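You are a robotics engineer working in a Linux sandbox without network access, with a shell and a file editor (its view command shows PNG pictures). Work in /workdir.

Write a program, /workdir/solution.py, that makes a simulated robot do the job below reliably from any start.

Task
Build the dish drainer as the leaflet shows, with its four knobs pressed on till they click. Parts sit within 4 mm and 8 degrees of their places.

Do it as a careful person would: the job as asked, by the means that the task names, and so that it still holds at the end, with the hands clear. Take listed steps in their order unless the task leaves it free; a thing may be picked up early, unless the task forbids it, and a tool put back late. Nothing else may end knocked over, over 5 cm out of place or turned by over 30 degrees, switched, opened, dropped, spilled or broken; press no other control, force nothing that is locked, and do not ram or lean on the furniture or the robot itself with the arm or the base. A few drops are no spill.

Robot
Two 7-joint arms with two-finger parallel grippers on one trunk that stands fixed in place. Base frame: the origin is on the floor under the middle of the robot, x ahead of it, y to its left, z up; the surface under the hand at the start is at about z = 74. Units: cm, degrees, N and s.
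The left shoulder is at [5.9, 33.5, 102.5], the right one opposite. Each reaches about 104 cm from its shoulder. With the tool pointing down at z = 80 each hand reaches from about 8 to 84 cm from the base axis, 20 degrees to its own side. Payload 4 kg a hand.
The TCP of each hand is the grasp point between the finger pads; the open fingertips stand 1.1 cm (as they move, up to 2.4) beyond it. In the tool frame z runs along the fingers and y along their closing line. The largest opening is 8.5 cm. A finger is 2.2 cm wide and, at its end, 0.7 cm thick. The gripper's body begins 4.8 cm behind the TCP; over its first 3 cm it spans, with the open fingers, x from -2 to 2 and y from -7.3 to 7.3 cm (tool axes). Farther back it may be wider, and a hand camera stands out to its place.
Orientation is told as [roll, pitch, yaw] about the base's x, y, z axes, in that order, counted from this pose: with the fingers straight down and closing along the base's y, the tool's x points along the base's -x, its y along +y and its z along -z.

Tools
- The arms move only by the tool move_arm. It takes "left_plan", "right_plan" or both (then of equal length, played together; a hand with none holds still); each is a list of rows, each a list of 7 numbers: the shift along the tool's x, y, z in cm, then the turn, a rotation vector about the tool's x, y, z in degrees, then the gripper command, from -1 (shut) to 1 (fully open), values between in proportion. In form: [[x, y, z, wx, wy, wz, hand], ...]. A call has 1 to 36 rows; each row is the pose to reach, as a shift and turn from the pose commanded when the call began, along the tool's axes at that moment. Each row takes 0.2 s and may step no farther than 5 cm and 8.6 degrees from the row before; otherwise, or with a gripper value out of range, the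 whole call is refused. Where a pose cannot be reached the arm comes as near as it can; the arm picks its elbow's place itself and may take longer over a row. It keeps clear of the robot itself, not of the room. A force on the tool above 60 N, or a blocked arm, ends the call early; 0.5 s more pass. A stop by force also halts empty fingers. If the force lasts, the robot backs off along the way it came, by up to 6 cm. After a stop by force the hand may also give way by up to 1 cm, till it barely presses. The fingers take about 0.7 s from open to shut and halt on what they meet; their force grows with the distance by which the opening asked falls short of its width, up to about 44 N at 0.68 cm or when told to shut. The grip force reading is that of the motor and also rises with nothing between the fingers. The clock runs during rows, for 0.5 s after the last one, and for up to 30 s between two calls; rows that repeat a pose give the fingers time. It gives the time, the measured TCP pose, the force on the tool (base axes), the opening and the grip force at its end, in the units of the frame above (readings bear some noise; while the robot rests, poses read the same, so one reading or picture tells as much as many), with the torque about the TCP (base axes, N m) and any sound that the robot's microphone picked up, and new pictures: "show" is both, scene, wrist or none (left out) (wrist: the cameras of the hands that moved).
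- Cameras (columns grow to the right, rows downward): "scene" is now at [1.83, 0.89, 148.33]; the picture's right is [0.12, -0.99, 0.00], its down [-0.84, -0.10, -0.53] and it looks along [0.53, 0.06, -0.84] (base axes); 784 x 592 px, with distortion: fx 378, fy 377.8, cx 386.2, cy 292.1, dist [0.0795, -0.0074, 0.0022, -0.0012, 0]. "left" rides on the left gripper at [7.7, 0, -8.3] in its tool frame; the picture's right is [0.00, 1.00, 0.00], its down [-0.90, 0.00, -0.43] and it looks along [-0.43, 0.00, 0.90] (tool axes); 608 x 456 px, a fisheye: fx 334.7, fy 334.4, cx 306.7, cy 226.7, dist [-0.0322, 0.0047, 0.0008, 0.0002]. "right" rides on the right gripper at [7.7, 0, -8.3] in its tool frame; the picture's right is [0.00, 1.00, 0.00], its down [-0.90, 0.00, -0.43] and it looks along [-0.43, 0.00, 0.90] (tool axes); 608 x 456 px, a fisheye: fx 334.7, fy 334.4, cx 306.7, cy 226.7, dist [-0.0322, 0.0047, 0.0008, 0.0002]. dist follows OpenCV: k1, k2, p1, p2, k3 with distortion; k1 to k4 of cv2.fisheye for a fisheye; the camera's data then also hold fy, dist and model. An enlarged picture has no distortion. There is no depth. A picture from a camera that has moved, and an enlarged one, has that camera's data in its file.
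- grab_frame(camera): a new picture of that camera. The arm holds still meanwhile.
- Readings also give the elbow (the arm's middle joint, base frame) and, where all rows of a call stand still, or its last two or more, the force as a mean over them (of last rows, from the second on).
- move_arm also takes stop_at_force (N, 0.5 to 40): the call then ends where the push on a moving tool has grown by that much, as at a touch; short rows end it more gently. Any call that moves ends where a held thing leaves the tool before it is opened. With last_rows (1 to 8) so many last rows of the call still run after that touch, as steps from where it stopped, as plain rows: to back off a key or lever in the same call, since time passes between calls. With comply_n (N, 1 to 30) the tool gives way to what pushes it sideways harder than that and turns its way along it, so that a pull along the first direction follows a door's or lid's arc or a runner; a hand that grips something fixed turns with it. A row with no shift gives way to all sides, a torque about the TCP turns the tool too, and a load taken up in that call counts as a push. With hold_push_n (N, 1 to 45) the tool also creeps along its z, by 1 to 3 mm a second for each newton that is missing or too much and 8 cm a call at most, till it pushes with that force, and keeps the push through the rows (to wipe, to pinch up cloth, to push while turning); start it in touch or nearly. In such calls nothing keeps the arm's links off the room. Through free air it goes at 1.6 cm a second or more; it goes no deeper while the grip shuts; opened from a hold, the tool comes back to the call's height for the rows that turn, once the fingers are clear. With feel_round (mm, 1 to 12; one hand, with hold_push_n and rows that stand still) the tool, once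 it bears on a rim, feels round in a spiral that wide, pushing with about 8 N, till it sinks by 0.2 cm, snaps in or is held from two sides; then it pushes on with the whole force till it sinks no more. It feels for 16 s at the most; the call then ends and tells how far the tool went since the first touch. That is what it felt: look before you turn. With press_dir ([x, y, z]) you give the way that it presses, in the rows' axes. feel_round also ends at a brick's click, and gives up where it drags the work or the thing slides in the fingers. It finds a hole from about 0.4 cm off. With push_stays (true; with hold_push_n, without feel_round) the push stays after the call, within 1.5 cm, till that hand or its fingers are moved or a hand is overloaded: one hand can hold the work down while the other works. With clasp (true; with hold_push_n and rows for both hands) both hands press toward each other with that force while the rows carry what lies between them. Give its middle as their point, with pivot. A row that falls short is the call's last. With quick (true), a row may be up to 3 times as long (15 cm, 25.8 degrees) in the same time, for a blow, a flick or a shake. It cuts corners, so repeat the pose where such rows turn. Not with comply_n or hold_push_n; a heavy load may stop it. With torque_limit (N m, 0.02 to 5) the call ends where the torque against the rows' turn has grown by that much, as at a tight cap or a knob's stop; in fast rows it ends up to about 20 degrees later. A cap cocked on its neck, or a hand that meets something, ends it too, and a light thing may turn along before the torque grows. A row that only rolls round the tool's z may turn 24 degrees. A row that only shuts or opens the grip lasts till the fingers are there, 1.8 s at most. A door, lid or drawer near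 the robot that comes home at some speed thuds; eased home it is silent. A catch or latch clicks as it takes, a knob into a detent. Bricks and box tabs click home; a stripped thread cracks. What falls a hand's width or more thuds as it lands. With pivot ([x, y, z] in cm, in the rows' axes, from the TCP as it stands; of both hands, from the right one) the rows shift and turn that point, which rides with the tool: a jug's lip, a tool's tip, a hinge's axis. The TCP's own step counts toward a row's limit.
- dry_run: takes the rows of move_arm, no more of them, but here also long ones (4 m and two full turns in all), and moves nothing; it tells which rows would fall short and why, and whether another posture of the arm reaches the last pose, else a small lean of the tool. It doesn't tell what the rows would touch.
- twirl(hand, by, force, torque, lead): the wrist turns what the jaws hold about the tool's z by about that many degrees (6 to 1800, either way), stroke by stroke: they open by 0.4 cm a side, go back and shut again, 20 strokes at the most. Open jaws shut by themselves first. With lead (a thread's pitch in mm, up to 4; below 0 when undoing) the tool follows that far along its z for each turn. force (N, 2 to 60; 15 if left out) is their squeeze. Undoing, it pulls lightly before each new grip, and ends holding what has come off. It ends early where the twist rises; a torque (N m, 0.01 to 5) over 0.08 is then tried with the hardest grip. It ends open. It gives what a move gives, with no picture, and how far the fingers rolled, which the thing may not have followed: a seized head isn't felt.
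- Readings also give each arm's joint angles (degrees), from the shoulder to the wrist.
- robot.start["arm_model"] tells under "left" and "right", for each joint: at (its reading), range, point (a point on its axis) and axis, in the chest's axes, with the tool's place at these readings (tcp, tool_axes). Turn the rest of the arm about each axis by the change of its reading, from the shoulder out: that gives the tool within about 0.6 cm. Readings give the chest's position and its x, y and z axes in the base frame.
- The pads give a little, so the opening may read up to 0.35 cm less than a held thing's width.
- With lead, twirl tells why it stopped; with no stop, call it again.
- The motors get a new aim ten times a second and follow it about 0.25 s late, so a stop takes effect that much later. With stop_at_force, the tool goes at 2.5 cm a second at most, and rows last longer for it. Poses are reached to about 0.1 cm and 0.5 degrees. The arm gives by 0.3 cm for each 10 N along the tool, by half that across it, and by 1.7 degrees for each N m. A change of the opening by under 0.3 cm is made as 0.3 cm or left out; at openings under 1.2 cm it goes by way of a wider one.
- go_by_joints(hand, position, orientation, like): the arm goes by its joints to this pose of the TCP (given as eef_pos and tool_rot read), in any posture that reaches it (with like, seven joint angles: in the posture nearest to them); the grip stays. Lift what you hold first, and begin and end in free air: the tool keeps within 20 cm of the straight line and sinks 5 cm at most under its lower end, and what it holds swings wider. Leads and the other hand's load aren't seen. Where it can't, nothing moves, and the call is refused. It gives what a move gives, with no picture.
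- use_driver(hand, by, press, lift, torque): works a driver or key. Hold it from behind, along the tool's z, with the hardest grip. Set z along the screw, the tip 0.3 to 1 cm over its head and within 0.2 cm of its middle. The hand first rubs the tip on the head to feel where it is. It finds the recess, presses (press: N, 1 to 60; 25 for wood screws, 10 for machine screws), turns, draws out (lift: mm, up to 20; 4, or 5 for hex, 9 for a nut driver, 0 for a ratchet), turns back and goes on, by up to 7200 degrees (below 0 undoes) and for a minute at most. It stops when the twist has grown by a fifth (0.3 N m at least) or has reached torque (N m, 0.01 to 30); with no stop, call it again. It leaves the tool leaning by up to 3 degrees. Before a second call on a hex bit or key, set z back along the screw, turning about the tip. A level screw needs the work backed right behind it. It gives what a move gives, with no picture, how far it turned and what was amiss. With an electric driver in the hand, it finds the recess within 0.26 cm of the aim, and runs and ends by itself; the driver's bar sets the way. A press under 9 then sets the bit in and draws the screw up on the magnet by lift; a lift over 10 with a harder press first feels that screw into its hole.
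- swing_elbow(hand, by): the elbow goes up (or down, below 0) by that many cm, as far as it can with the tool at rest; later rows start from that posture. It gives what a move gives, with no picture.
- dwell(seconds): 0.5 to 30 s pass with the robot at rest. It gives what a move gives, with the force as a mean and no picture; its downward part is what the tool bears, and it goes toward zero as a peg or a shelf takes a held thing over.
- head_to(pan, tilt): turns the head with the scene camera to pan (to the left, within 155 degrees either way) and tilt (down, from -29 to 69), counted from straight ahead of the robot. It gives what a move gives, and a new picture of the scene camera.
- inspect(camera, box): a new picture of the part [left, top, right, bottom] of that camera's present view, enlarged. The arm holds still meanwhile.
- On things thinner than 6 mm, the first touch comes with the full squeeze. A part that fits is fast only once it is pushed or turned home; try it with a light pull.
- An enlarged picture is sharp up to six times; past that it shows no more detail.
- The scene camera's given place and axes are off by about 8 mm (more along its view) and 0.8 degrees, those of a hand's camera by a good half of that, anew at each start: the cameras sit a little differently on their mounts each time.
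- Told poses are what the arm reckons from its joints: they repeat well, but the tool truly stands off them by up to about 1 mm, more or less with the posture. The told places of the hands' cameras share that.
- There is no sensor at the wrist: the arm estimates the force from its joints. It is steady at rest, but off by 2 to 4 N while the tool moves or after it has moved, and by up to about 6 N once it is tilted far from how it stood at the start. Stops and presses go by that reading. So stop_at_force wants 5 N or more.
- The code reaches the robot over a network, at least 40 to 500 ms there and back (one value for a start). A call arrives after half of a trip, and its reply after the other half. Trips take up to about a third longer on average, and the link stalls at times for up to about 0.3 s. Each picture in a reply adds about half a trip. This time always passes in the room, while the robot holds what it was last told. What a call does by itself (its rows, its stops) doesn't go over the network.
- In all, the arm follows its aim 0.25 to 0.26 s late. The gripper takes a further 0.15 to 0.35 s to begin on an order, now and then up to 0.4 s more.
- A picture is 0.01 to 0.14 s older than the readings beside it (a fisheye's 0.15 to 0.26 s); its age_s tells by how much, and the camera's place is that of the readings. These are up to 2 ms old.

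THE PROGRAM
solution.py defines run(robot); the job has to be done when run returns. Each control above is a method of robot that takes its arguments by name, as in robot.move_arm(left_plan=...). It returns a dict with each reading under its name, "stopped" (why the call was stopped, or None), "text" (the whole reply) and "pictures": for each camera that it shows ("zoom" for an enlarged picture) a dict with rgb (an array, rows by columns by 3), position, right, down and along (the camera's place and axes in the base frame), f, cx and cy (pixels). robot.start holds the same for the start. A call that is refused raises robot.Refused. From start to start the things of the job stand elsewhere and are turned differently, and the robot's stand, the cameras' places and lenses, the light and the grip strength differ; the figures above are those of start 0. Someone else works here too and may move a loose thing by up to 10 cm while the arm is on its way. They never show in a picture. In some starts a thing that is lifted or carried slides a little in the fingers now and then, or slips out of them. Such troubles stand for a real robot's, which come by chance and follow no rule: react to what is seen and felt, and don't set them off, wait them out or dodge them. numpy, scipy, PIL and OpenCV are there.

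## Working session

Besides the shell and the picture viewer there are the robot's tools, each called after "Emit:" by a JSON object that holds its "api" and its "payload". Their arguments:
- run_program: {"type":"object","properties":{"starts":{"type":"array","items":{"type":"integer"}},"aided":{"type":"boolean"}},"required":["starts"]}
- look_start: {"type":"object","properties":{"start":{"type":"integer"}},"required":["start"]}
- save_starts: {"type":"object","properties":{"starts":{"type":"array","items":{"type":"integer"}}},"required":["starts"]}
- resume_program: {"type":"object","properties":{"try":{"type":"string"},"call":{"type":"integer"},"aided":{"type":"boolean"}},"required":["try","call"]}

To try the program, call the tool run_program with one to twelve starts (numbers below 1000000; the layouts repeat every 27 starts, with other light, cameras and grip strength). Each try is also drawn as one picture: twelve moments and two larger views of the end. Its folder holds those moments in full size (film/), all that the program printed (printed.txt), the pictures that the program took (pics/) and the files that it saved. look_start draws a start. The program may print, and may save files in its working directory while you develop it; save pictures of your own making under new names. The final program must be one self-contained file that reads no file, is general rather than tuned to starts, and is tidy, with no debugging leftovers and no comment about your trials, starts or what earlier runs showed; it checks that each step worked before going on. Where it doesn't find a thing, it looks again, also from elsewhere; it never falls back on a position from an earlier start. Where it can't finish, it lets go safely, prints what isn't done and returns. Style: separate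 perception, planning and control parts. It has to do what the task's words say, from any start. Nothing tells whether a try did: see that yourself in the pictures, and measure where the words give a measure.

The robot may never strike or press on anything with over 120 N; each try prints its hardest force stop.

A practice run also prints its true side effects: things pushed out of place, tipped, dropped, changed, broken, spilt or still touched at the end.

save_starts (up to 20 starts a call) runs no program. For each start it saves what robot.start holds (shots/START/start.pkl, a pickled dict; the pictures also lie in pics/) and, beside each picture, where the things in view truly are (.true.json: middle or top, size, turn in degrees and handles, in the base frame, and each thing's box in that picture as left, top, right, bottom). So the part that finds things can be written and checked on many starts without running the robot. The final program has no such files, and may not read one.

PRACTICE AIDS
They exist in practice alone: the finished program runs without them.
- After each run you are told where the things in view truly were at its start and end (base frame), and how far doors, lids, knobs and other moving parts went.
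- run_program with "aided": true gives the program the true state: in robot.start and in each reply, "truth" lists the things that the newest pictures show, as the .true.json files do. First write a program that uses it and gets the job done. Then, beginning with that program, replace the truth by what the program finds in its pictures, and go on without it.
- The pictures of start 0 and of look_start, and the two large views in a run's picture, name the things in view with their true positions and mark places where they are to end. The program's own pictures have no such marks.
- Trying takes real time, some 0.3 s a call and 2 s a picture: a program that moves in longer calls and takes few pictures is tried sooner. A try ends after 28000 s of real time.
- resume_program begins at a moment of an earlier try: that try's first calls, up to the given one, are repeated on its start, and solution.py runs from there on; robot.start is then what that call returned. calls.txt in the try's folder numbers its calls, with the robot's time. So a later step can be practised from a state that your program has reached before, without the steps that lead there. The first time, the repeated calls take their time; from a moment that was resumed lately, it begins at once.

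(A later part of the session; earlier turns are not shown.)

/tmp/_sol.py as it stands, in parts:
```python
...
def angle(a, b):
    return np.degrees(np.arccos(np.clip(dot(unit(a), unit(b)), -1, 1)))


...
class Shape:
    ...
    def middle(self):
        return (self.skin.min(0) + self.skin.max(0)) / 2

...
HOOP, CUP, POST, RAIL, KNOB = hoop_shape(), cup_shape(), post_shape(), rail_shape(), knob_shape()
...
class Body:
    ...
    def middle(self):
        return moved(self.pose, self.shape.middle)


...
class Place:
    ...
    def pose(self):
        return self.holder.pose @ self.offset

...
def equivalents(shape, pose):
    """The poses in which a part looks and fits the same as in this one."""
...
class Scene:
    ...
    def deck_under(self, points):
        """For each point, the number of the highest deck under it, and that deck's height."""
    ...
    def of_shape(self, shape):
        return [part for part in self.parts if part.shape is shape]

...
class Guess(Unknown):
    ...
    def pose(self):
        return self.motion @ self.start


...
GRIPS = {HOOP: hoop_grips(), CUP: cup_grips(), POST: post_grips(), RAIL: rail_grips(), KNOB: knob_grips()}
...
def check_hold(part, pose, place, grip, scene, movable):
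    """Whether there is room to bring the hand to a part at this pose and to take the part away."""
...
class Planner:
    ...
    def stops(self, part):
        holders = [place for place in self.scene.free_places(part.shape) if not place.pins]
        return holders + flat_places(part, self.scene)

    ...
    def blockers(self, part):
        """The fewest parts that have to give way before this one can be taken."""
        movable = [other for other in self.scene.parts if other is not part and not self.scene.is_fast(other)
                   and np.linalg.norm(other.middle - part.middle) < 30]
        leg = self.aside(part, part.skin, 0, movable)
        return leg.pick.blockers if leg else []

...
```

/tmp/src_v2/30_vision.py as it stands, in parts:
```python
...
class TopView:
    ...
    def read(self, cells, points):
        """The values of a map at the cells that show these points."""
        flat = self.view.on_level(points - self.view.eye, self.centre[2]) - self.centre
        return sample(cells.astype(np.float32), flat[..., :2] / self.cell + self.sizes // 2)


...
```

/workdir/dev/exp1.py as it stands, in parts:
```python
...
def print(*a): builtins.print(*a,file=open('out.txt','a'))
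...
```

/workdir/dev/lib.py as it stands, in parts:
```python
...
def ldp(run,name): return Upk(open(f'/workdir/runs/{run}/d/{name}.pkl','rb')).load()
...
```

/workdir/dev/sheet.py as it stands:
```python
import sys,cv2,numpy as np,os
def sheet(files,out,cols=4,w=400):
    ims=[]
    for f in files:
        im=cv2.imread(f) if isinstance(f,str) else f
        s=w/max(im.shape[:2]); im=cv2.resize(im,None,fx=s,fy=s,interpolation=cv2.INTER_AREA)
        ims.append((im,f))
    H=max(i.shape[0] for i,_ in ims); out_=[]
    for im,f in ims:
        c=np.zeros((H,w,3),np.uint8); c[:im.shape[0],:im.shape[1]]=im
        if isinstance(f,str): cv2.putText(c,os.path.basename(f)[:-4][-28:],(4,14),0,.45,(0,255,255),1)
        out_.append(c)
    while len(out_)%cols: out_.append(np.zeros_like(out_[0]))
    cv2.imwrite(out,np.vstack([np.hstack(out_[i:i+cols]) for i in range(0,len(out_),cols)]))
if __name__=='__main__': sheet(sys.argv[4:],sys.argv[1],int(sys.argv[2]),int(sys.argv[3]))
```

```bash
cd /workdir; cat > /tmp/t.py <<'E'
exec(open('/workdir/dev/lib.py').read())
import os
run='026_start142'; n=max(k for k in (int(re.findall(r's(\d+)\.pkl',x)[0]) for x in glob.glob(f'/workdir/runs/{run}/d/s*.pkl')) if k<629); print(n)
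job=ldp(run,f's{n}'); sc=job.scene; pl=job.planner
for p in sc.parts: print(p.shape.name,p.middle.round(1),round(angle(p.pose[:3,2],Z)),bool(p.place),end='; ')
k=[p for p in sc.of_shape(KNOB) if sc.deck_under(p.middle)[0]==1]; print(k and k[0].middle)
if k:
    t=time.time(); B=pl.blockers(k[0]); print([(b.shape.name,b.middle.round(1)) for b in B],time.time()-t)
    for b in B[:2]:
        t=time.time(); print(b.shape.name,len(pl.stops(b)),[bool(check_hold(b,p,b.place,g,sc,())) for p in equivalents(b.shape,b.pose) for g in GRIPS[b.shape]].count(True),time.time()-t)
E
OMP_NUM_THREADS=1 timeout 500 python /tmp/t.py
```

```text
623
hoop [51.2 14.9 79.6] 0 True; hoop [51.4 18.1 79.6] 0 True; hoop [51.6 21.3 79.6] 0 True; post [41.  -3.7 80.5] 0 True; post [42.6 23.8 80.6] 0 True; post [59.3 -4.8 80.5] 0 True; rail [60.1  9.  83.9] 0 True; cup [46.8  1.5 79.8] 0 True; cup [54.   1.  79.8] 0 True; knob [ 43.5 -37.2  74.9] 0 False; knob [35.6 10.2 74.9] 0 False; knob [ 53.4 -19.7  76.1] 0 False; hoop [50.8  8.  79.6] 8 True; hoop [51.1 12.3 79.6] 8 True; post [60.9 22.7 80.4] 0 True; rail [41.7 10.1 83.9] 0 True; knob [52.2  9.3 76.5] 180 False; [52.235  9.266 76.484]
[] 149.17410278320312
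```

```bash
cd /workdir; wc -l src/*; cat dev/build.sh; cat src/75_looking.py
```

```text
    24 src/00_head.py
   165 src/10_geometry.py
   249 src/20_models.py
   188 src/25_scene.py
   377 src/30_vision.py
   204 src/40_finding.py
   271 src/50_motion.py
   423 src/55_grips.py
   208 src/70_rig.py
   316 src/75_looking.py
   243 src/80_handling.py
   164 src/90_job.py
  2832 total
#!/bin/bash
# build.sh [final | dev "python lines to set CFG"]
cd /workdir
python - "$@" <<'P'
import sys,glob
s='\n\n'.join(open(f).read().rstrip('\n')+'\n' for f in sorted(glob.glob('src/*.py')))
if sys.argv[1]!='final': s+='\n\n'+open('dev/hooks.py').read().replace('#CFG\n',(sys.argv[2] if len(sys.argv)>2 else '')+'\n')
open('solution.py','w').write(s); compile(s,'solution.py','exec')
P
python -m pyflakes solution.py 2>/dev/null | head
# ======================================================================================
# Control: looking
# ======================================================================================

# The support above which a part is taken to be where it was fitted.
CONVINCING = {HOOP: 0.5, CUP: 0.5, POST: 0.4, RAIL: 0.45, KNOB: 0.5}
SURE_OF_HOOP = 0.63  # below this a hoop may be fitted to its shadow or its neighbours


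def is_sure(shape, sighting):
    return sighting.support > CONVINCING[shape] + 0.1 and (sighting.support - 0.35) * sighting.seen > 0.6


class Lookout:
    """Points the cameras, and keeps the scene up to date."""
    MIDDLE, REACH = (52.0, 2.0), (38.0, 66.0)  # the part of the table that is searched

    def __init__(self, rig, scene):
        self.rig, self.scene = rig, scene
        self.first_map = None
        self.phantoms = []  # sightings that the fingers could not take

    @property
    def head(self):
        return self.rig.cameras["scene"]

    @property
    def middle(self):
        return np.array([*self.MIDDLE, self.scene.level])

    def overview(self):
        return self.head.look(self.middle + np.array([(-1, -1, 0), (-1, 1, 0), (1, 0, 0)]) * (*self.REACH, 0), 0)

    def map_of(self, view):
        return TopView(view, self.middle + 1.5 * Z, self.REACH, 0.25)

    def is_new(self, shape, pose, *without):
        """Whether a pose is neither that of a known part nor that of a phantom."""
        return all(shape.gap(pose, other.pose) > 0.8 * shape.thickness for other in self.scene.parts + self.phantoms
                   if other.shape is shape and other not in without)

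    def ranked(self, shape, sightings, *without):
        """The sightings that can be true, the best first: a part is in a place, or lies on things and not in them."""
        solids, places = self.scene.solids(*without), self.scene.free_places(shape, *without)

        def merit(sighting):
            if any(shape.gap(sighting.pose, place.pose) < 0.9 + place.depth for place in places):
                return sighting.evidence
            misfit = abs(solids.distance(moved(sighting.pose, shape.skin)).min())
            possible = misfit < 0.9 and sunk(shape, sighting.pose, solids) < 0.15
            return sighting.evidence - 100 * max(misfit - 0.25, 0) if possible else -np.inf

        rated = [(merit(sighting), sighting) for sighting in sightings if self.is_new(shape, sighting.pose, *without)]
        return [sighting for value, sighting in sorted(rated, key=lambda pair: -pair[0]) if np.isfinite(value)]

    # -- At the start

    def find_board(self):
        """Finds the board with the head's camera, whose told pose is a few cm off."""
        for aside in (0, 25, -25, 45, -45):
            middle = self.middle + aside * Y
            view = self.head.look(middle, 32)
            pose = sight_board(view, frame(middle), Solids(), (30, 20), range(0, 360, 3))
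            if pose is not None:
                heading = np.degrees(np.arctan2(pose[1, 0], pose[0, 0]))
                middle = view.on_level(pose[:3, 3] - view.eye, self.scene.level)
                self.scene.board = Body(BOARD, frame(middle, rotation(heading * Z)))
                return
        raise Stuck("the board is not in sight")

    def calibrate_head(self):
        view = self.head.look(self.scene.board.skin, 4)
        found = calibrate([view], self.scene.board.pose, Solids(), 0, 0, (0.8, 0.8, 1.5))
        if found is None:
            raise Stuck("the head's camera does not make out the board")
        self.head.correction = self.head.correction @ found[0]
        self.head.white = self.head.white + shades_of_board(view, self.scene.board.pose)

    def calibrate_hand(self, arm):
        """Finds how a hand's camera sits on its mount from views of the board, and gives the board's pose."""
        camera, board = self.rig.cameras[arm.side], self.scene.board
        solids = self.scene.obstacles() + Solids.box(frame(self.middle), (200, 200, 27))
        choices = [[pose for pose, strain in viewpoints(arm.reach, camera.mount, board.middle, distance)
                    if strain < 0.7 and angle(pose[:3, 2], -Z) < 30 and has_room(solids, [pose], WIDE_OPEN, 2.0)]
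                   for distance in (36, 28)]
        visited, views = [arm.reach.parking], []
        for count in (5, 3):
            for i in range(count):
                visited.append(max(choices[i % 2] or choices[0],
                                   key=lambda pose: min(difference(pose, other)[1] for other in visited)))
            for pose in sorted(visited[-count:], key=lambda pose: arm.reach.postures(pose)[0][6]):
                with contextlib.suppress(Mishap):
                    self.rig.travel(arm, pose, solids=solids)
                    views.append(camera.look(board.skin, 2))
            found = len(views) >= 4 and calibrate(views, board.pose, Solids(), (2, 2, 0.4), 2, 0.5)
            if found:
                camera.correction = found[0]
                camera.white = np.median([shades_of_board(view, found[1]) for view in views], axis=0)
                self.rig.park(solids=solids)
                return found[1]
        raise Stuck(f"the {arm.side} hand's camera does not make out the board")

    def calibrate_cameras(self):
        scene = self.scene
        self.find_board()
        self.calibrate_head()
        scene.leaflet = find_leaflet(self.overview(), self.middle + 20 * X, (20, 30))
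        first, second = (self.calibrate_hand(arm) for arm in self.rig.arms.values())
        halfway = rotation(rotation_vector(second[:3, :3] @ first[:3, :3].T) / 2)
        scene.board.pose = frame((first[:3, 3] + second[:3, 3]) / 2, halfway @ first[:3, :3])
        scene.table.pose[2, 3] = scene.board.pose[2, 3]
        self.calibrate_head()

    def take_stock(self):
        """Finds the leaflet, the trays with what they hold, and the green parts."""
        scene, view = self.scene, self.overview()
        scene.seats = seats_on(scene.board)
        scene.leaflet = find_leaflet(view, self.middle + 20 * X, (20, 30))
        for tray in filter(None, (find_tray(shape, view, self.middle, self.REACH) for shape in (HOOP_TRAY, POST_TRAY))):
            near = self.head.look(tray.skin, 4)
            tray.pose = refine(tray.shape, tray.pose, [near], scene.solids(), (0.2, 0.2, 0), (0, 0, 0.5)).pose
            scene.trays.append(tray)
            scene.rests += rests_on(tray)
        scene.parts = [Part(rest.shape, rest.pose, rest, examined=True) for rest in scene.rests]
        self.first_map = self.map_of(view)
        for shape in (CUP, KNOB):
            self.note_green_parts(shape, self.first_map)
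        scene.bare_spots = bare_spots(self.first_map, scene)

    def note_green_parts(self, shape, top):
        """Adds the missing cups or knobs that a map shows to the scene, as seen from afar."""
        scene = self.scene
        for spot in likely_spots(shape, top, unexplained(shape, top, scene), None, scene.missing(shape)):
            view = self.head.look(spot, shape.radius + 4)
            found = locate(shape, RESTING[shape], [view], spot, 1 + shape.radius, scene.floor(spot), scene.solids())
            if found and found[0].support > 0.25 and self.is_new(shape, found[0].pose):
                scene.parts.append(Part(shape, found[0].pose))

    # -- One part

    def look_closely(self, point, size, drawback, solids):
        """A hand's picture of what lies round a point, from the free direction with the least drawback."""
        around = point + np.vstack([0 * Z, 0.5 * min(size, 5) * ring(1, 1)[::4]]) + 0.5 * Z
        obstacles, choices = self.scene.obstacles(), []
        for arm, distance in itertools.product(self.rig.arms.values(), (17 + size, 25 + size)):
            mount = self.rig.cameras[arm.side].mount
            for pose, strain in viewpoints(arm.reach, mount, point, distance):
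                eye = (pose @ mount)[:3, 3]
                choices.append((strain + drawback(unit(eye - point)) + 4 * solids.hide(eye, around).mean()
                                + distance / 12 + np.dot(difference(arm.pose, pose), (0.01, 0.002)), arm, pose))
        for _, arm, pose in sorted(choices, key=lambda choice: choice[0]):
            if has_room(obstacles, [pose], WIDE_OPEN, 1.5) and pose[2, 3] > point[2] + 7:
                with contextlib.suppress(Mishap):
                    self.rig.park(but=arm)
                    self.rig.travel(arm, pose, WIDE_OPEN)
                    return self.rig.cameras[arm.side].look(point, size + 1)
        raise Mishap("no hand can look there")

    def candidates(self, shape, spot, reach, views, *without):
        """What may be a part near a spot in these pictures, the best first."""
        scene = self.scene
        solids, known = scene.solids(*without), scene.solids(*without, *scene.decks)
        places = [p for p in scene.free_places(shape, *without) if np.linalg.norm((p.pose[:3, 3] - spot)[:2]) < reach]
        expected = [part.pose for part in without] + [pose for place in places for pose in place.stances]
        sightings = [refine(shape, pose, views, solids, 0.3, 3) for pose in expected]
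        for ups, floor in ways_to_lie(shape, spot, reach, scene):
            sightings += locate(shape, ups, views, spot, reach, floor, solids, known)
            if any(is_sure(shape, best) for best in self.ranked(shape, sightings, *without)[:1]):
                return self.ranked(shape, sightings, *without)
        for sighting in best_first(sightings)[:2]:
            sightings += jostled(shape, sighting.pose, views, solids)
        return self.ranked(shape, sightings, *without)

    def first_looks(self, spot, size, solids):
        """A hand's picture of a spot from above, and the head's from before or after, as the arms hide less."""
        around, before = spot + np.vstack([0 * Z, size / 2 * ring(1, 1)]), self.head.look(spot, size + 1)
        close = self.look_closely(spot, size, lambda way: angle(way, Z) / 40, solids)
        return [close, min((self.head.look(spot, size + 1), before),
                           key=lambda view: view.robot_solids.hide(view.eye, around).sum())]

    def sight(self, shape, spot, reach, *without):
        """The best sighting of a part near a spot from three or more close views, or None if it does not convince."""
        solids = self.scene.solids(*without)
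        views = self.first_looks(spot, shape.radius + min(reach, 5), solids)
        sightings = self.candidates(shape, spot, reach, views, *without)
        for count in range(3):
            if not sightings or sightings[0].support < CONVINCING[shape] - 0.15:
                return None
            if count == 0 or not sightings[0].end_seen:
                views.append(self.look_again(shape, sightings[0].pose, views, solids))
                sightings = self.ranked(shape, [refine(shape, pose, views, solids, 0.3, 4) for sighting in sightings[:3]
                                                for pose in either_way(shape, sighting.pose)], *without)
        if sightings and sightings[0].support < 0.78:
            pose = sightings[0].pose
            sightings += jostled(shape, pose, views, solids) + (swung_hoops(pose, views, solids) if shape is HOOP else [])
        best = next(iter(self.ranked(shape, sightings, *without)), None)
        if best is None or best.support < CONVINCING[shape]:
            return None
        rested = come_to_rest(shape, best.pose, self.scene)
        return best if rested is None else refine(shape, rested, views, solids, (0.1, 0.1, 0), (0, 0, 2))

    def look_again(self, shape, pose, views, solids):
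        """A picture of a part from a new direction, which for a round part shows an end."""
        middle = moved(pose, shape.middle)
        ends = [(moved(pose, rings[-1, ::4]), pose[:3, :3] @ face) for rings, face, _ in shape.ends]

        def drawback(way):
            eye = middle + 20 * way
            to_end = min((max(angle(way, face) - 45, 0) / 10 + 6 * solids.hide(eye, lip).mean() for lip, face in ends),
                         default=0)
            return to_end + abs(min(angle(way, view.eye - middle) for view in views[:1] + views[2:]) - 45) / 20

        return self.look_closely(middle, shape.radius + 2, drawback, solids)

    def examine(self, part):
        """Measures a part from near by; one that is not there is struck from the scene."""
        sighting = self.sight(part.shape, part.middle, 3, part)
        if sighting:
            self.scene.settle(part, sighting.pose)
        else:
            self.scene.parts.remove(part)

    def confirm(self, part, views, shifts, turns):
        """Corrects a part's pose from pictures, and tells whether they show it there."""
        shape, solids, stances = part.shape, self.scene.solids(part), part.place.stances if part.place else []
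        poses = [part.pose] + [pose for pose in stances if shape.gap(part.pose, pose) > 0.85]
        sighting = best_first(refine(shape, pose, views, solids, shifts, turns) for pose in poses)[0]
        if shape is HOOP and sighting.support < SURE_OF_HOOP:
            rival = swung_hoops(part.pose, views, solids)[0]
            sighting = rival if rival.support > max(sighting.support + 0.1, SURE_OF_HOOP - 0.05) else sighting
        shown = sighting.support >= CONVINCING[shape] - 0.1
        if shown:
            self.scene.settle(part, sighting.pose)
        return shown

    def searches(self, shape, near):
        """Lists of spots where a missing part may be: by the head's camera, then by the hands' all over the table."""
        def spots(view, earlier, count):
            top = self.map_of(view)
            return likely_spots(shape, top, unexplained(shape, top, scene, earlier), near, count)

        scene = self.scene
        self.rig.park()
        seen = spots(self.overview(), self.first_map, 5)
        if near is None:
            yield seen
        else:
            yield seen[:2] + [near] + seen[2:] if shape in GREEN_SHAPES else [near] + seen
        points = [scene.board.middle + (x, y, 0) for x in (-10, 10) for y in (0, -18, 18, -40, 40)]
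        if near is not None:
            points = sorted([np.array([*near[:2], scene.level + 2])] + points, key=lambda p: np.linalg.norm(p - near))
        for point in points:
            with contextlib.suppress(Mishap):
                yield spots(self.look_closely(point, 16, lambda way: angle(way, Z) / 20, scene.solids()), None, 2)

    def find(self, shape, near):
        """Searches for a missing part, and adds it to the scene."""
        tried = []
        for spots in self.searches(shape, near):
            sightings = []
            for spot in spots:
                if all(np.linalg.norm((spot - other)[:2]) > 3 for other in tried):
                    tried.append(spot)
                    with contextlib.suppress(Mishap):
                        sightings += filter(None, [self.sight(shape, spot, min(shape.radius + 3, 9))])
                if any(is_sure(shape, sighting) for sighting in sightings):
                    break
            if sightings:
                part = Part(shape, best_first(sightings)[0].pose)
                self.scene.parts.append(part)
                return self.scene.settle(part, part.pose)
        raise Stuck(f"no {shape.name} is left in sight that a hand can take")

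    def dismiss(self, part):
        """Strikes a part that cannot be taken from the scene, so that the search for one goes on elsewhere."""
        self.scene.parts.remove(part)
        self.phantoms.append(Body(part.shape, part.pose))

    # -- Keeping track

    def follow_board(self):
        """Corrects the poses of the board and of what is built on it."""
        board, solids = self.scene.board, self.scene.solids(self.scene.board)
        view = self.head.look(board.skin, 2)
        view.doubt = 0
        sighting = refine(BOARD, board.pose, [view], solids, (0.2, 0.2, 0), (0, 0, 0.5))
        if sighting.support < 0.5:
            self.rig.park()
            view = self.head.look(board.skin, 12)
            rough = next(search(BOARD, turned_about(board.pose, range(-45, 46, 2)), view, 12))
            sighting = refine(BOARD, rough, [view], Solids(), (0.3, 0.3, 0), (0, 0, 1))
        if sighting.support >= 0.5:
            self.scene.move_board(sighting.pose)

    def follow_cups(self):
        """Loose cups may have been moved, and they are tall enough to be in the hands' way."""
        loose = [cup for cup in self.scene.of_shape(CUP) if not cup.place]
        for cup in loose:
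            view = self.head.look(cup.skin, 2)
            sighting = Sighting.of(CUP, cup.pose, [view], self.scene.solids(cup))
            if sighting.seen > 0.3 and refine(CUP, cup.pose, [view], self.scene.solids(cup), 0.2, 1).support < 0.4:
                self.scene.parts.remove(cup)
        if self.scene.missing(CUP):
            self.note_green_parts(CUP, self.map_of(self.overview()))

    def review(self, near=None):
        """Checks the parts round a point, or all built-in ones; those that do not show are to be examined."""
        scene = self.scene
        self.rig.park()
        self.follow_board()
        of_board = [camera.look(scene.board.skin + 5 * Z, 6) for camera in self.rig.cameras.values()]
        for part in scene.parts:
            if part.place in scene.seats if near is None else np.linalg.norm((part.skin - near)[:, :2], axis=1).min() < 14:
                views = of_board if part.place in scene.seats else [self.head.look(part.skin, 2)]
                examined, place = part.examined, part.place
                part.examined = self.confirm(part, views, 0.15, 1.0) and examined and part.place is place
```

```bash
cd /workdir; cat src/90_job.py
```

```text
# ======================================================================================
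# Control: the job
# ======================================================================================

class Job:
    """Follows the leaflet step by step, and puts right what goes wrong on the way."""
    TABLE_HEIGHT = 74.0  # roughly; it is measured with the board
    MOST_ACTIONS = 110

    def __init__(self, robot):
        self.scene = Scene(self.TABLE_HEIGHT)
        self.rig = Rig(robot, self.scene)
        self.lookout = Lookout(self.rig, self.scene)
        self.planner = Planner(self.scene, {side: arm.reach for side, arm in self.rig.arms.items()})
        self.lost_near = {}    # for a shape, where a part of it was last known to be
        self.trapped = None    # the part for which others are being moved away
        self.cleared = set()   # the steps before which the knobs have been given room
        self.straightened = collections.Counter()  # the tries at each hoop's seat
        self.drags = collections.Counter()         # the tries to drag out a part of each shape

    def survey(self):
        self.rig.open_the_view()
        self.lookout.calibrate_cameras()
        self.lookout.take_stock()

    def build(self):
        for _ in range(self.MOST_ACTIONS):
            with contextlib.suppress(Mishap):
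                if self.advance():
                    return
        raise Stuck("too much has gone wrong")

    def advance(self):
        """Does the next thing that is due, and tells whether the drainer is finished."""
        scene = self.scene
        self.rig.empty_hands()
        if self.rig.link.heard("pop"):
            return self.distrust_knobs()
        if scene.missing(scene.due):
            return self.lookout.find(scene.due, self.lost_near.get(scene.due))
        for part in scene.strays() + [part for part in scene.parts if part.place in scene.seats]:
            if not part.examined:
                return self.examine(part)
        if not scene.strays():
            for hoop in scene.leaning_hoops():
                if self.straightened[hoop.place] < 3:
                    return self.straighten(hoop)
        if scene.due:
            return self.do_step(scene.due)
        self.lookout.review()
        return self.is_finished()

    def is_finished(self):
        scene = self.scene
        return (not scene.unfinished() and "pop" not in self.rig.link.sounds
                and all(part.examined for part in scene.parts)
                and all(self.straightened[hoop.place] >= 3 for hoop in scene.leaning_hoops()))

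    def do_step(self, shape):
        """Does the next thing toward building in the parts of this shape."""
        scene = self.scene
        self.lookout.follow_cups()
        self.lookout.follow_board()
        if self.trapped in scene.parts:
            return self.free(self.trapped)
        seats = [seat for seat in scene.unfinished() if seat.shape is shape]
        parts = [part for part in scene.of_shape(shape) if part.place not in scene.seats]
        for knob in filter(None, map(scene.occupant, seats)):
            return press_home(knob, self.rig, self.planner)
        if scene.missing(shape):
            return None
        for part in parts:
            if not part.examined:
                return self.examine(part)
        for stray in scene.strays():
            if stray.shape is not shape:
                return self.free(stray)
            parts = [stray]
        if shape in (POST, RAIL) and shape not in self.cleared:
            return self.free_knobs(shape)
        leg = self.planner.next_leg(parts, seats)
        return self.carry(leg) if leg else self.free(min(parts, key=lambda part: bool(part.place)))

    def straighten(self, hoop):
        self.straightened[hoop.place] += 1
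        straighten(hoop, self.rig, self.planner)
        self.lookout.review()

    def distrust_knobs(self):
        """A catch has let go, so each knob has to be pressed again."""
        for knob in self.scene.of_shape(KNOB):
            knob.clicked = False
        self.lookout.review()

    def examine(self, part):
        self.lost_near[part.shape] = part.middle
        self.lookout.examine(part)

    def carry(self, leg):
        """Carries out a leg, once its part has been seen from near by."""
        part = leg.part
        if not part.examined:
            return self.examine(part)
        carry = Carry(leg, self.rig, self.lookout, self.planner)
        try:
            carry.run()
        except Slipped:
            carry.track()
            self.scene.parts.remove(part)
            self.lost_near[part.shape] = moved(fallen(part.shape, part.pose, self.scene.solids()), part.shape.middle)
            carry.withdraw()
            self.lookout.review(part.middle)

    def free_knobs(self, shape):
        """Moves a knob away that the drainer's frame would put out of reach."""
        board = self.scene.board
        for knob in self.scene.of_shape(KNOB):
            if board.solids.distance(knob.skin, 9).min() < 6:
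                if not knob.examined:
                    return self.examine(knob)
                leg = self.planner.hemmed_in(knob) and self.planner.aside(knob, board.skin, 8)
                if leg:
                    return self.carry(leg)
        self.cleared.add(shape)

    def free(self, part):
        """Takes a trapped part out to a free place, or else a part that is in its way, or else drags it out."""
        self.trapped = part
        leg = self.planner.aside(part, part.skin, 3)
        if leg:
            self.carry(leg)
            self.trapped = None if part.shape.gap(part.pose, leg.pick.pose) > 2 else part
            return
        legs = (self.planner.aside(blocker, part.skin, 8) for blocker in self.planner.blockers(part))
        leg = next(filter(None, legs), None)
        if leg:
            return self.carry(leg)
        self.trapped = None
        self.drags[part.shape] += 1
        if self.drags[part.shape] > 6 or not drag(part, self.rig, self.planner):
            self.lookout.dismiss(part)

    def finish(self, trouble):
        """Leaves the hands empty and clear, and tells what is not done."""
        for step in (self.rig.empty_hands, self.rig.park):
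            with contextlib.suppress(Mishap):
                step()
        undone = collections.Counter(seat.shape.name for seat in self.scene.unfinished())
        undone.update("setting a hoop upright" for _ in self.scene.leaning_hoops())
        if trouble or undone:
            listed = ", ".join(f"{count} x {name}" for name, count in undone.items()) or "the whole drainer"
            print(f"Not done: {listed}." + (f" Stopped because {trouble}." if trouble else ""))
        else:
            print("The drainer is built, and its four knobs have clicked.")


def run(robot):
    job, trouble = Job(robot), None
    try:
        job.survey()
        job.build()
    except (Stuck, Mishap) as error:
        trouble = error
    job.finish(trouble)
```

```bash
cd /workdir; cat src/00_head.py src/25_scene.py src/40_finding.py
```

```text
"""Builds the dish drainer of the leaflet: hoops, cups, posts, rails, knobs.

The file has five parts:
  geometry    frames and simple solids
  models      what the things look like, where they belong, how they can be held
  perception  finding and measuring things in pictures
  planning    choosing arms, grips, stops on the way and paths
  control     moving the arms, and the job itself

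Lengths are in cm, angles in degrees, poses are 4 x 4 matrices in the base frame.
"""
import collections
import contextlib
import copy
import dataclasses
import functools
import itertools
import re
from dataclasses import dataclass

import cv2
import numpy as np
from scipy import fft, optimize
from scipy.spatial.transform import Rotation
@dataclass(eq=False)
class Body:
    """A thing in the room."""
    shape: Shape
    pose: np.ndarray

    @property
    def solids(self):
        return self.shape.solids.at(self.pose)

    @property
    def skin(self):
        return moved(self.pose, self.shape.skin)

    @property
    def middle(self):
        return moved(self.pose, self.shape.middle)


@dataclass(eq=False)
class Place:
    """Where a part can stand on a holder, how deep it sinks in there, and the posts' places under it."""
    shape: Shape
    holder: Body
    offset: np.ndarray
    depth: float = 0.0
    pins: tuple = ()

    @property
    def pose(self):
        return self.holder.pose @ self.offset

    @property
    def stances(self):
        """The poses in which a part can stay in this place, the right one first."""
        leans = (0, HOOP_SLACK, -HOOP_SLACK) if self.shape is HOOP and self.holder.shape is BOARD else (0,)
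        return [self.pose @ turn(X, lean) for lean in leans]

    def nearest_stance(self, pose):
        return min(self.stances, key=lambda stance: self.shape.gap(pose, stance))

    def holds(self, pose):
        """Whether a part at this pose is in this place; a knob need not be pressed home."""
        rise = (moved(pose, self.shape.middle) - moved(self.pose, self.shape.middle))[2]
        return (self.shape.gap(pose, self.nearest_stance(pose)) < 0.85 and (rise < 0.35 or self.shape is KNOB)
                and (pose[2, 2] > 0 or self.shape is RAIL))


@dataclass(eq=False)
class Part(Body):
    place: Place = None     # the socket, collar or pin that holds it
    examined: bool = False  # seen from near by, so that its pose can be trusted
    clicked: bool = False


ROUND, GREEN_SHAPES = (CUP, POST, KNOB), (CUP, KNOB)


def equivalents(shape, pose):
    """The poses in which a part looks and fits the same as in this one."""
    if shape is RAIL and pose[2, 2] < -0.5:
        pose = pose @ shift(0, 0, RAIL_THICKNESS) @ turn(X, 180)
    if shape in ROUND and abs(pose[2, 2]) < 0.999:
        pose = pose @ turn(Z, np.degrees(np.arctan2(pose[2, 1], pose[2, 0])))
    return np.array([pose @ turn(Z, spin) for spin in range(0, 360, 15 if shape in ROUND else 180)])


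def seats_on(board):
    """The places of the finished drainer, in the leaflet's order."""
    posts = [Place(POST, board, shift(x, y, PLATE_TOP), 2.2) for x, y in CORNERS]
    shoulder = PLATE_TOP + POST_SHOULDER
    return ([Place(HOOP, board, shift(x, 0, PLATE_TOP) @ turn(Z, 90), 1.4) for x in HOOP_ROW]
            + [Place(CUP, board, shift(x, y, PLATE_TOP), 1.0) for x, y in RINGS]
            + posts
            + [Place(RAIL, board, shift(0, CORNERS[i][1], shoulder), 2.2, tuple(posts[i:i + 2])) for i in (0, 2)]
            + [Place(KNOB, board, raised(post.offset, POST_SHOULDER + RAIL_THICKNESS), 1.2, (post,))
               for post in posts])


def rests_on(tray):
    """The places in which a tray holds parts ready."""
    if tray.shape is HOOP_TRAY:
        return [Place(HOOP, tray, shift(x, y, TRAY_TOP), 1.2) for x, y in HOOP_COLLARS]
    return ([Place(POST, tray, shift(x, y, TRAY_TOP), 1.5) for x, y in POST_COLLARS]
            + [Place(RAIL, tray, shift(x, y, BATTEN_TOP)) for x, y in RAIL_RESTS])


class Scene:
    """What the robot knows of the room."""

    def __init__(self, table_height):
        self.table = Body(TABLE, shift(0, 0, table_height))
        self.board, self.leaflet, self.trays = None, None, []
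        self.seats, self.rests, self.parts = [], [], []
        self.bare_spots = np.zeros((0, 4))  # points of the table, each with the radius of bare table round it

    @property
    def level(self):
        return self.table.pose[2, 3]

    @property
    def decks(self):
        return [body for body in (self.table, self.board, *self.trays) if body]

    def solids(self, *without):
        bodies = [*self.decks, self.leaflet, *self.parts]
        return sum((body.solids for body in bodies if body and body not in without), Solids())

    def obstacles(self, *without):
        """The solids, and the wall that the leaflet may be leaning on."""
        solids = self.solids(*without)
        if self.leaflet:
            solids += Solids.box(shift(19, 0, 50) @ frame(self.leaflet.pose[:3, 3]), (10, 300, 100))
        return solids

    def deck_under(self, points):
        """For each point, the number of the highest deck under it, and that deck's height."""
        tops = []
        for body in self.decks:
            plate, half = body.solids.poses[0], body.solids.halves[0]
            over = (np.abs(moved(inverse(plate), points)[..., :2]) <= half[:2]).all(-1)
            tops.append(np.where(over, plate[2, 3] + half[2], self.level))
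        return np.argmax(tops, axis=0), np.max(tops, axis=0)

    def floor(self, points):
        return self.deck_under(points)[1]

    def is_bare(self, points, margin):
        """Whether all these points lie over table that was seen to be bare."""
        spots, radii = self.bare_spots[:, :2], self.bare_spots[:, 3]
        return (np.linalg.norm(points[:, None, :2] - spots, axis=-1) < radii - margin).any(1).all()

    def free_places(self, shape, *without):
        return [place for place in self.rests + self.seats if place.shape is shape
                and self.occupant(place) in (None, *without) and all(map(self.occupant, place.pins))]

    def settle(self, part, pose):
        """Notes a part's measured pose, and the place that it is in, if any."""
        part.place = next((place for place in self.free_places(part.shape, part) if place.holds(pose)), None)
        part.pose, part.examined = pose, True
        if part.place in self.seats and part.shape is not POST:
            twins = equivalents(part.shape, part.place.nearest_stance(pose))
            part.pose = min(twins, key=lambda twin: difference(twin, pose)[1])

    def is_fast(self, part):
        """Whether a part is pressed on, or built in under another."""
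        if part.place not in self.seats:
            return False
        pins = {part.place} if part.shape is POST else set(part.place.pins)
        return part.clicked or any(other.place and pins & set(other.place.pins) and other.middle[2] > part.middle[2]
                                   for other in self.parts)

    def strays(self):
        """The loose parts that lie on the board, or reach over it."""
        return [part for part in self.parts
                if not part.place and self.decks.index(self.board) in self.deck_under(part.skin)[0]]

    def leaning_hoops(self):
        """The hoops that lean in their sockets, first those toward which no other leans."""
        def elbow_room(hoop):
            bar = moved(hoop.place.pose, HOOP_BAR * Z)
            return self.solids(hoop).distance(bar[None])[0]

        return sorted((hoop for hoop in self.of_shape(HOOP) if hoop.place in self.seats
                       and angle(hoop.pose[:3, 2], Z) > HOOP_SLACK / 2), key=elbow_room, reverse=True)

    def move_board(self, pose):
        motion = pose @ inverse(self.board.pose)
        for body in [self.board] + [part for part in self.parts if part.place in self.seats]:
            body.pose = motion @ body.pose

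    def occupant(self, place):
        return next((part for part in self.parts if part.place is place), None)

    def of_shape(self, shape):
        return [part for part in self.parts if part.shape is shape]

    def missing(self, shape):
        return sum(seat.shape is shape for seat in self.seats) - len(self.of_shape(shape))

    @property
    def due(self):
        """The shape of the parts whose turn it is."""
        return next((seat.shape for seat in self.unfinished()), None)

    def unfinished(self):
        parts = [self.occupant(seat) for seat in self.seats]
        return [seat for seat, part in zip(self.seats, parts) if not part or (part.shape is KNOB and not part.clicked)]
# ======================================================================================
# Perception: finding the things
# ======================================================================================

def turned_about(pose, yaws):
    return [frame(pose[:3, 3], rotation(yaw * Z) @ pose[:3, :3]) for yaw in yaws]


def find_standing(shape, view, middle, reach, yaws):
    """Sightings of a large thing that stands on the table, the best first."""
    rough = itertools.islice(search(shape, turned_about(frame(middle), yaws), view, reach, cell=0.4), 3)
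    poses = [next(search(shape, turned_about(pose, range(-4, 5)), view, 4)) for pose in rough]
    return sorted((refine(shape, pose, [view], Solids(), (0.5, 0.5, 0), (0, 0, 2)) for pose in poses),
                  key=lambda sighting: -sighting.support)


def find_leaflet(view, middle, reach):
    best = find_standing(LEAFLET, view, middle, reach, range(-45, 46, 3))[0]
    return Body(LEAFLET, best.pose) if best.support > 0.25 else None


def find_tray(shape, view, middle, reach):
    """A tray, turned the way in which the parts on it show best; or None."""
    def showing(tray):
        parts = [support(rest.shape, rest.pose, [view], tray.solids) for rest in rests_on(tray)]
        return support(shape, tray.pose, [view], Solids()) + np.mean(parts)

    trays = [Body(shape, pose) for sighting in find_standing(shape, view, middle, reach, range(0, 180, 3))
             for pose in turned_about(sighting.pose, (0, 180)) if sighting.support > 0.4]
    return max(trays, key=showing, default=None)


def sight_board(view, board, solids, reach=5, yaws=range(-4, 5)):
    """Where the board seems to be in a picture whose camera may be off its told pose, or None."""
    sightings = []
    for height in (0, -1.2, 1.2, -2.4, 2.4, -3.6, 3.6):
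        rough = next(search(BOARD, turned_about(raised(board, height), yaws), view, reach))
        sightings.append(refine(BOARD, rough, [view], solids, (0.3, 0.3, 0.6), (0.7, 0.7, 1.5)))
        if sightings[-1].support > 0.8:
            break
    best = max(sightings, key=lambda sighting: sighting.support)
    return best.pose if best.support > 0.5 else None


def calibrate(views, board, solids, board_shifts, board_turn, camera_shifts):
    """The correction of a camera's mount and the board's pose from pictures of the board, or None."""
    sightings = {view: sight_board(view, board, solids) for view in views}
    good = [view for view in views if sightings[view] is not None]
    if len(good) < 0.6 * len(views):
        return None
    guess, error = Guess(BOARD, board, board_shifts, (0, 0, board_turn)), Unknown(np.eye(4), camera_shifts, 0.8)
    align(good, [sightings[view] for view in good], guess, error)
    fit([guess], views, solids, (0.15, 0.08, 0.05), [[error, Unknown(np.eye(4), 0.03, 0.04)] for _ in views])
    return (error.motion, guess.pose) if support(BOARD, guess.pose, views, solids) > 0.6 else None


def shades_of_board(view, board):
    """What white looks like to a camera."""
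    points = moved(board, [(x, y, PLATE_TOP) for x in range(-12, 13) for y in (-7, 0, 7)])
    return np.median(sample(view.smooth, view.project(points[None, view.contains(points)]))[0], axis=0)


def bare_spots(top, scene):
    """Points of the table near the board and the trays, each with the radius of bare table round it."""
    plain = (np.abs(top.shades) < (0.9, 0.07, 0.12)).all(-1) & top.uncovered(scene.solids(*scene.decks), 0.3)
    vicinity = np.ones((round(22 / top.cell), round(30 / top.cell)), np.uint8)
    plain &= cv2.dilate(scene.deck_under(top.points)[0].astype(np.uint8), vicinity) > 0
    radii = cv2.distanceTransform(np.pad(plain, 1).astype(np.uint8), cv2.DIST_L2, 5)[1:-1, 1:-1] * top.cell
    sparse = np.s_[::round(2 / top.cell), ::round(2 / top.cell)]
    return np.dstack([top.points, radii])[sparse][radii[sparse] > 1.5]


def unexplained(shape, top, scene, earlier=None):
    """The cells of a map that may show a part that is not yet known: green ones, or edges that are new."""
    if shape in GREEN_SHAPES:
        others = [part for part in scene.parts if part.shape not in GREEN_SHAPES]
        return (top.shades[..., 1] > 0.1) & top.uncovered(scene.solids(*scene.decks, *others), 0.25)
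    marked = np.abs(edge_fields(top.shades, 0.8)[..., ANY[0]]) > 0.5
    if earlier is not None:
        change = cv2.GaussianBlur(top.shades - earlier.shades, (0, 0), 0.7)
        marked &= np.linalg.norm(change - cv2.GaussianBlur(change, (0, 0), 2.5 / top.cell), axis=-1) > 0.07
    return marked & top.uncovered(scene.solids(*scene.decks), 0.25)


def likely_spots(shape, top, marked, near, count):
    """Where most cells are marked within a part's size, the nearer to a point the better."""
    size = min(shape.radius, 6.0)
    density = cv2.GaussianBlur(marked.astype(np.float32), (0, 0), 0.5 * size / top.cell)
    density[density < (0.3 if shape is CUP else 0.06)] = 0
    if near is not None:
        density /= 1 + np.linalg.norm(top.points[..., :2] - near[:2], axis=-1) / 10
    spots = []
    while len(spots) < count and density.any():
        spot = top.points[np.unravel_index(np.argmax(density), density.shape)]
        density[np.linalg.norm(top.points - spot, axis=-1) < 1.4 * size] = 0
        spots.append(spot)
    return spots


def tipped(degrees):
    return [rotation(a * Y) @ Z for a in degrees]


# Which way is up, in a part's own frame, when it rests on something flat and when it leans.
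RESTING = {HOOP: [Y, Z], CUP: [Z, X, -Z], POST: [Z, X], RAIL: [Z, Y], KNOB: [Z, X]}
LEANING = {
    HOOP: [rotation(a * Y) @ rotation(b * X) @ Y for b in (18, 36, 54, 72, 90)
           for a in np.linspace(0, 360, int(20 * np.sin(np.radians(b))), endpoint=False)],
    CUP: tipped(range(18, 180, 18)),
    POST: tipped(range(15, 181, 15)),
    RAIL: [rotation(roll * X) @ up for up in tipped((0, 7, 15, 25)) for roll in (-45, 0, 45)],
    KNOB: tipped((30, 60)),
}


def laid_down(shape, up, yaw, point, floor):
    """The pose of a part with its middle over a point and its lowest point on a floor."""
    axes = rotation(yaw * Z) @ rotation(swing(up, Z))
    middle = (*point[:2], floor + (shape.middle @ up - (shape.skin @ up).min()))
    return frame(middle - axes @ shape.middle, axes)


def sunk(shape, pose, solids):
    """How much of a part's skin would lie well inside the solids."""
    return np.mean(solids.distance(moved(pose, shape.skin), 1) < -0.3)


def locate(shape, ups, views, spot, reach, floor, solids, known=None):
    """Sightings of a part near a spot with one of these directions up, the best first."""
    step = np.degrees((0.7 if len(ups) <= 3 else 1.3) / max(shape.radius, 2.5))
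    poses = [laid_down(shape, up, yaw, spot, floor) for up in ups
             for yaw in ([0] if shape in ROUND and abs(up[2]) > 0.99 else np.arange(0, 360, step))]
    guesses = []
    for view in views:
        sight = rotation(swing(Z, view.eye - spot))
        rough = itertools.islice(search(shape, poses, view, reach, min(0.25, shape.radius / 10), known), 80)
        free = itertools.islice((pose for pose in rough if sunk(shape, pose, solids) < 0.25), 25)
        guesses += [Guess(shape, pose, (0.35, 0.35, 1.0), min(step, 10), frame(moved(pose, shape.middle), sight))
                    for pose in free]
    guesses.sort(key=lambda guess: -scan(guess, views, solids, (0.2, 0.1), 250))
    fitted = [measure([guess], views, solids)[0].pose for guess in guesses[:6]]
    return best_first(best_first(Sighting.of(shape, way, views, solids) for way in either_way(shape, pose))[0]
                      for pose in fitted)


def swung_hoops(pose, views, solids):
    """Sightings of a hoop swung about its bar or a leg, the best first: its shadows and gleams can mislead a fit."""
    hinges = [(shift(0, 0, HOOP_BAR), X), (shift(HOOP_SPAN, 0, 3), Z), (shift(-HOOP_SPAN, 0, 3), Z)]
    guesses = [Guess(HOOP, pose @ hinge @ turn(axis, by) @ inverse(hinge), 0.3, 2 + 2 * axis, pose @ hinge)
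               for hinge, axis in hinges for by in (-18, -9, 0, 9, 18)]
    return best_first(measure([guess], views, solids)[0] for guess in guesses)


def jostled(shape, pose, views, solids, count=14):
    """Sightings fitted from poses round this one at which the part is not inside anything."""
    random, middle = np.random.default_rng(0), frame(moved(pose, shape.middle), pose[:3, :3])
    levers = [np.linalg.norm(np.cross(shape.skin - shape.middle, axis), axis=1).max() for axis in (X, Y, Z)]
    turns = np.minimum(np.degrees(0.7 / np.array(levers)), 20)
    starts = (frame(random.normal(0, 0.7) * unit(view.eye - middle[:3, 3]))
              @ middle @ turn(turns * random.standard_normal(3), 1) @ frame(-shape.middle) for view in views * 60)
    free = (start for start in starts if solids.distance(moved(start, shape.skin), 1).min() > -0.35)
    return [refine(shape, start, views, solids, 0.12, turns / 2, start[:3, :3])
            for start in itertools.islice(free, count)]


def ways_to_lie(shape, spot, reach, scene):
    """Directions up and floors for a part near a spot, the likeliest first: it may also lie on other parts."""
    floor = scene.floor(spot)
    floors = sorted(set(scene.floor(spot + np.multiply.outer((0, 0.5, 1, 1.4), reach * ring(1, 1)).reshape(-1, 3))),
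                    key=lambda height: abs(height - floor))
    points = np.vstack([(*spot[:2], floor + 1.2)] + [part.skin for part in scene.parts])
    near = np.linalg.norm((points - spot)[:, :2], axis=1) < min(shape.radius, 8) + reach
    perches = np.arange(floor + 2.0, points[near, 2].max() + 1.1, 2.2)
    return ([(RESTING[shape], height) for height in floors] + [(LEANING[shape], floor)]
            + [(RESTING[shape], perch) for perch in perches]
            + [(LEANING[shape], perch) for perch in perches if shape not in GREEN_SHAPES])


def fallen(shape, pose, solids):
    """The pose lowered till the part meets something."""
    return next((lower for lower in (raised(pose, -drop) for drop in np.arange(0, 60, 0.3))
                 if solids.distance(moved(lower, shape.skin)).min() < 0.1), pose)


def either_way(shape, pose):
    """A pose, and for a round part the one with the ends of its barrel exchanged."""
    barrel = shape.solids.poses[0]
    return [pose, pose @ barrel @ turn(Y, 180) @ inverse(barrel)] if shape in ROUND else [pose]


def come_to_rest(shape, pose, scene):
    """The pose set flat on the surface under the part if it is nearly so, else None."""
    up, middle = pose[2, :3], moved(pose, shape.middle)
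    if shape in ROUND:
        ups = [Z, -Z, unit(up * (1, 1, 0))]
    else:
        ups = [sign * way for way in RESTING[shape] for sign in (1, -1)]
    flat = min(ups, key=lambda way: angle(way, up))
    axes = rotation(swing(pose[:3, :3] @ flat, Z)) @ pose[:3, :3]
    rested = laid_down(shape, flat, 0, middle, scene.floor(middle))
    height = moved(rested, shape.middle)[2]
    if np.radians(angle(flat, up)) * shape.radius > 0.2 or not -0.3 < height - middle[2] < 0.7:
        return None
    return frame((*middle[:2], height) - axes @ shape.middle, axes)
```

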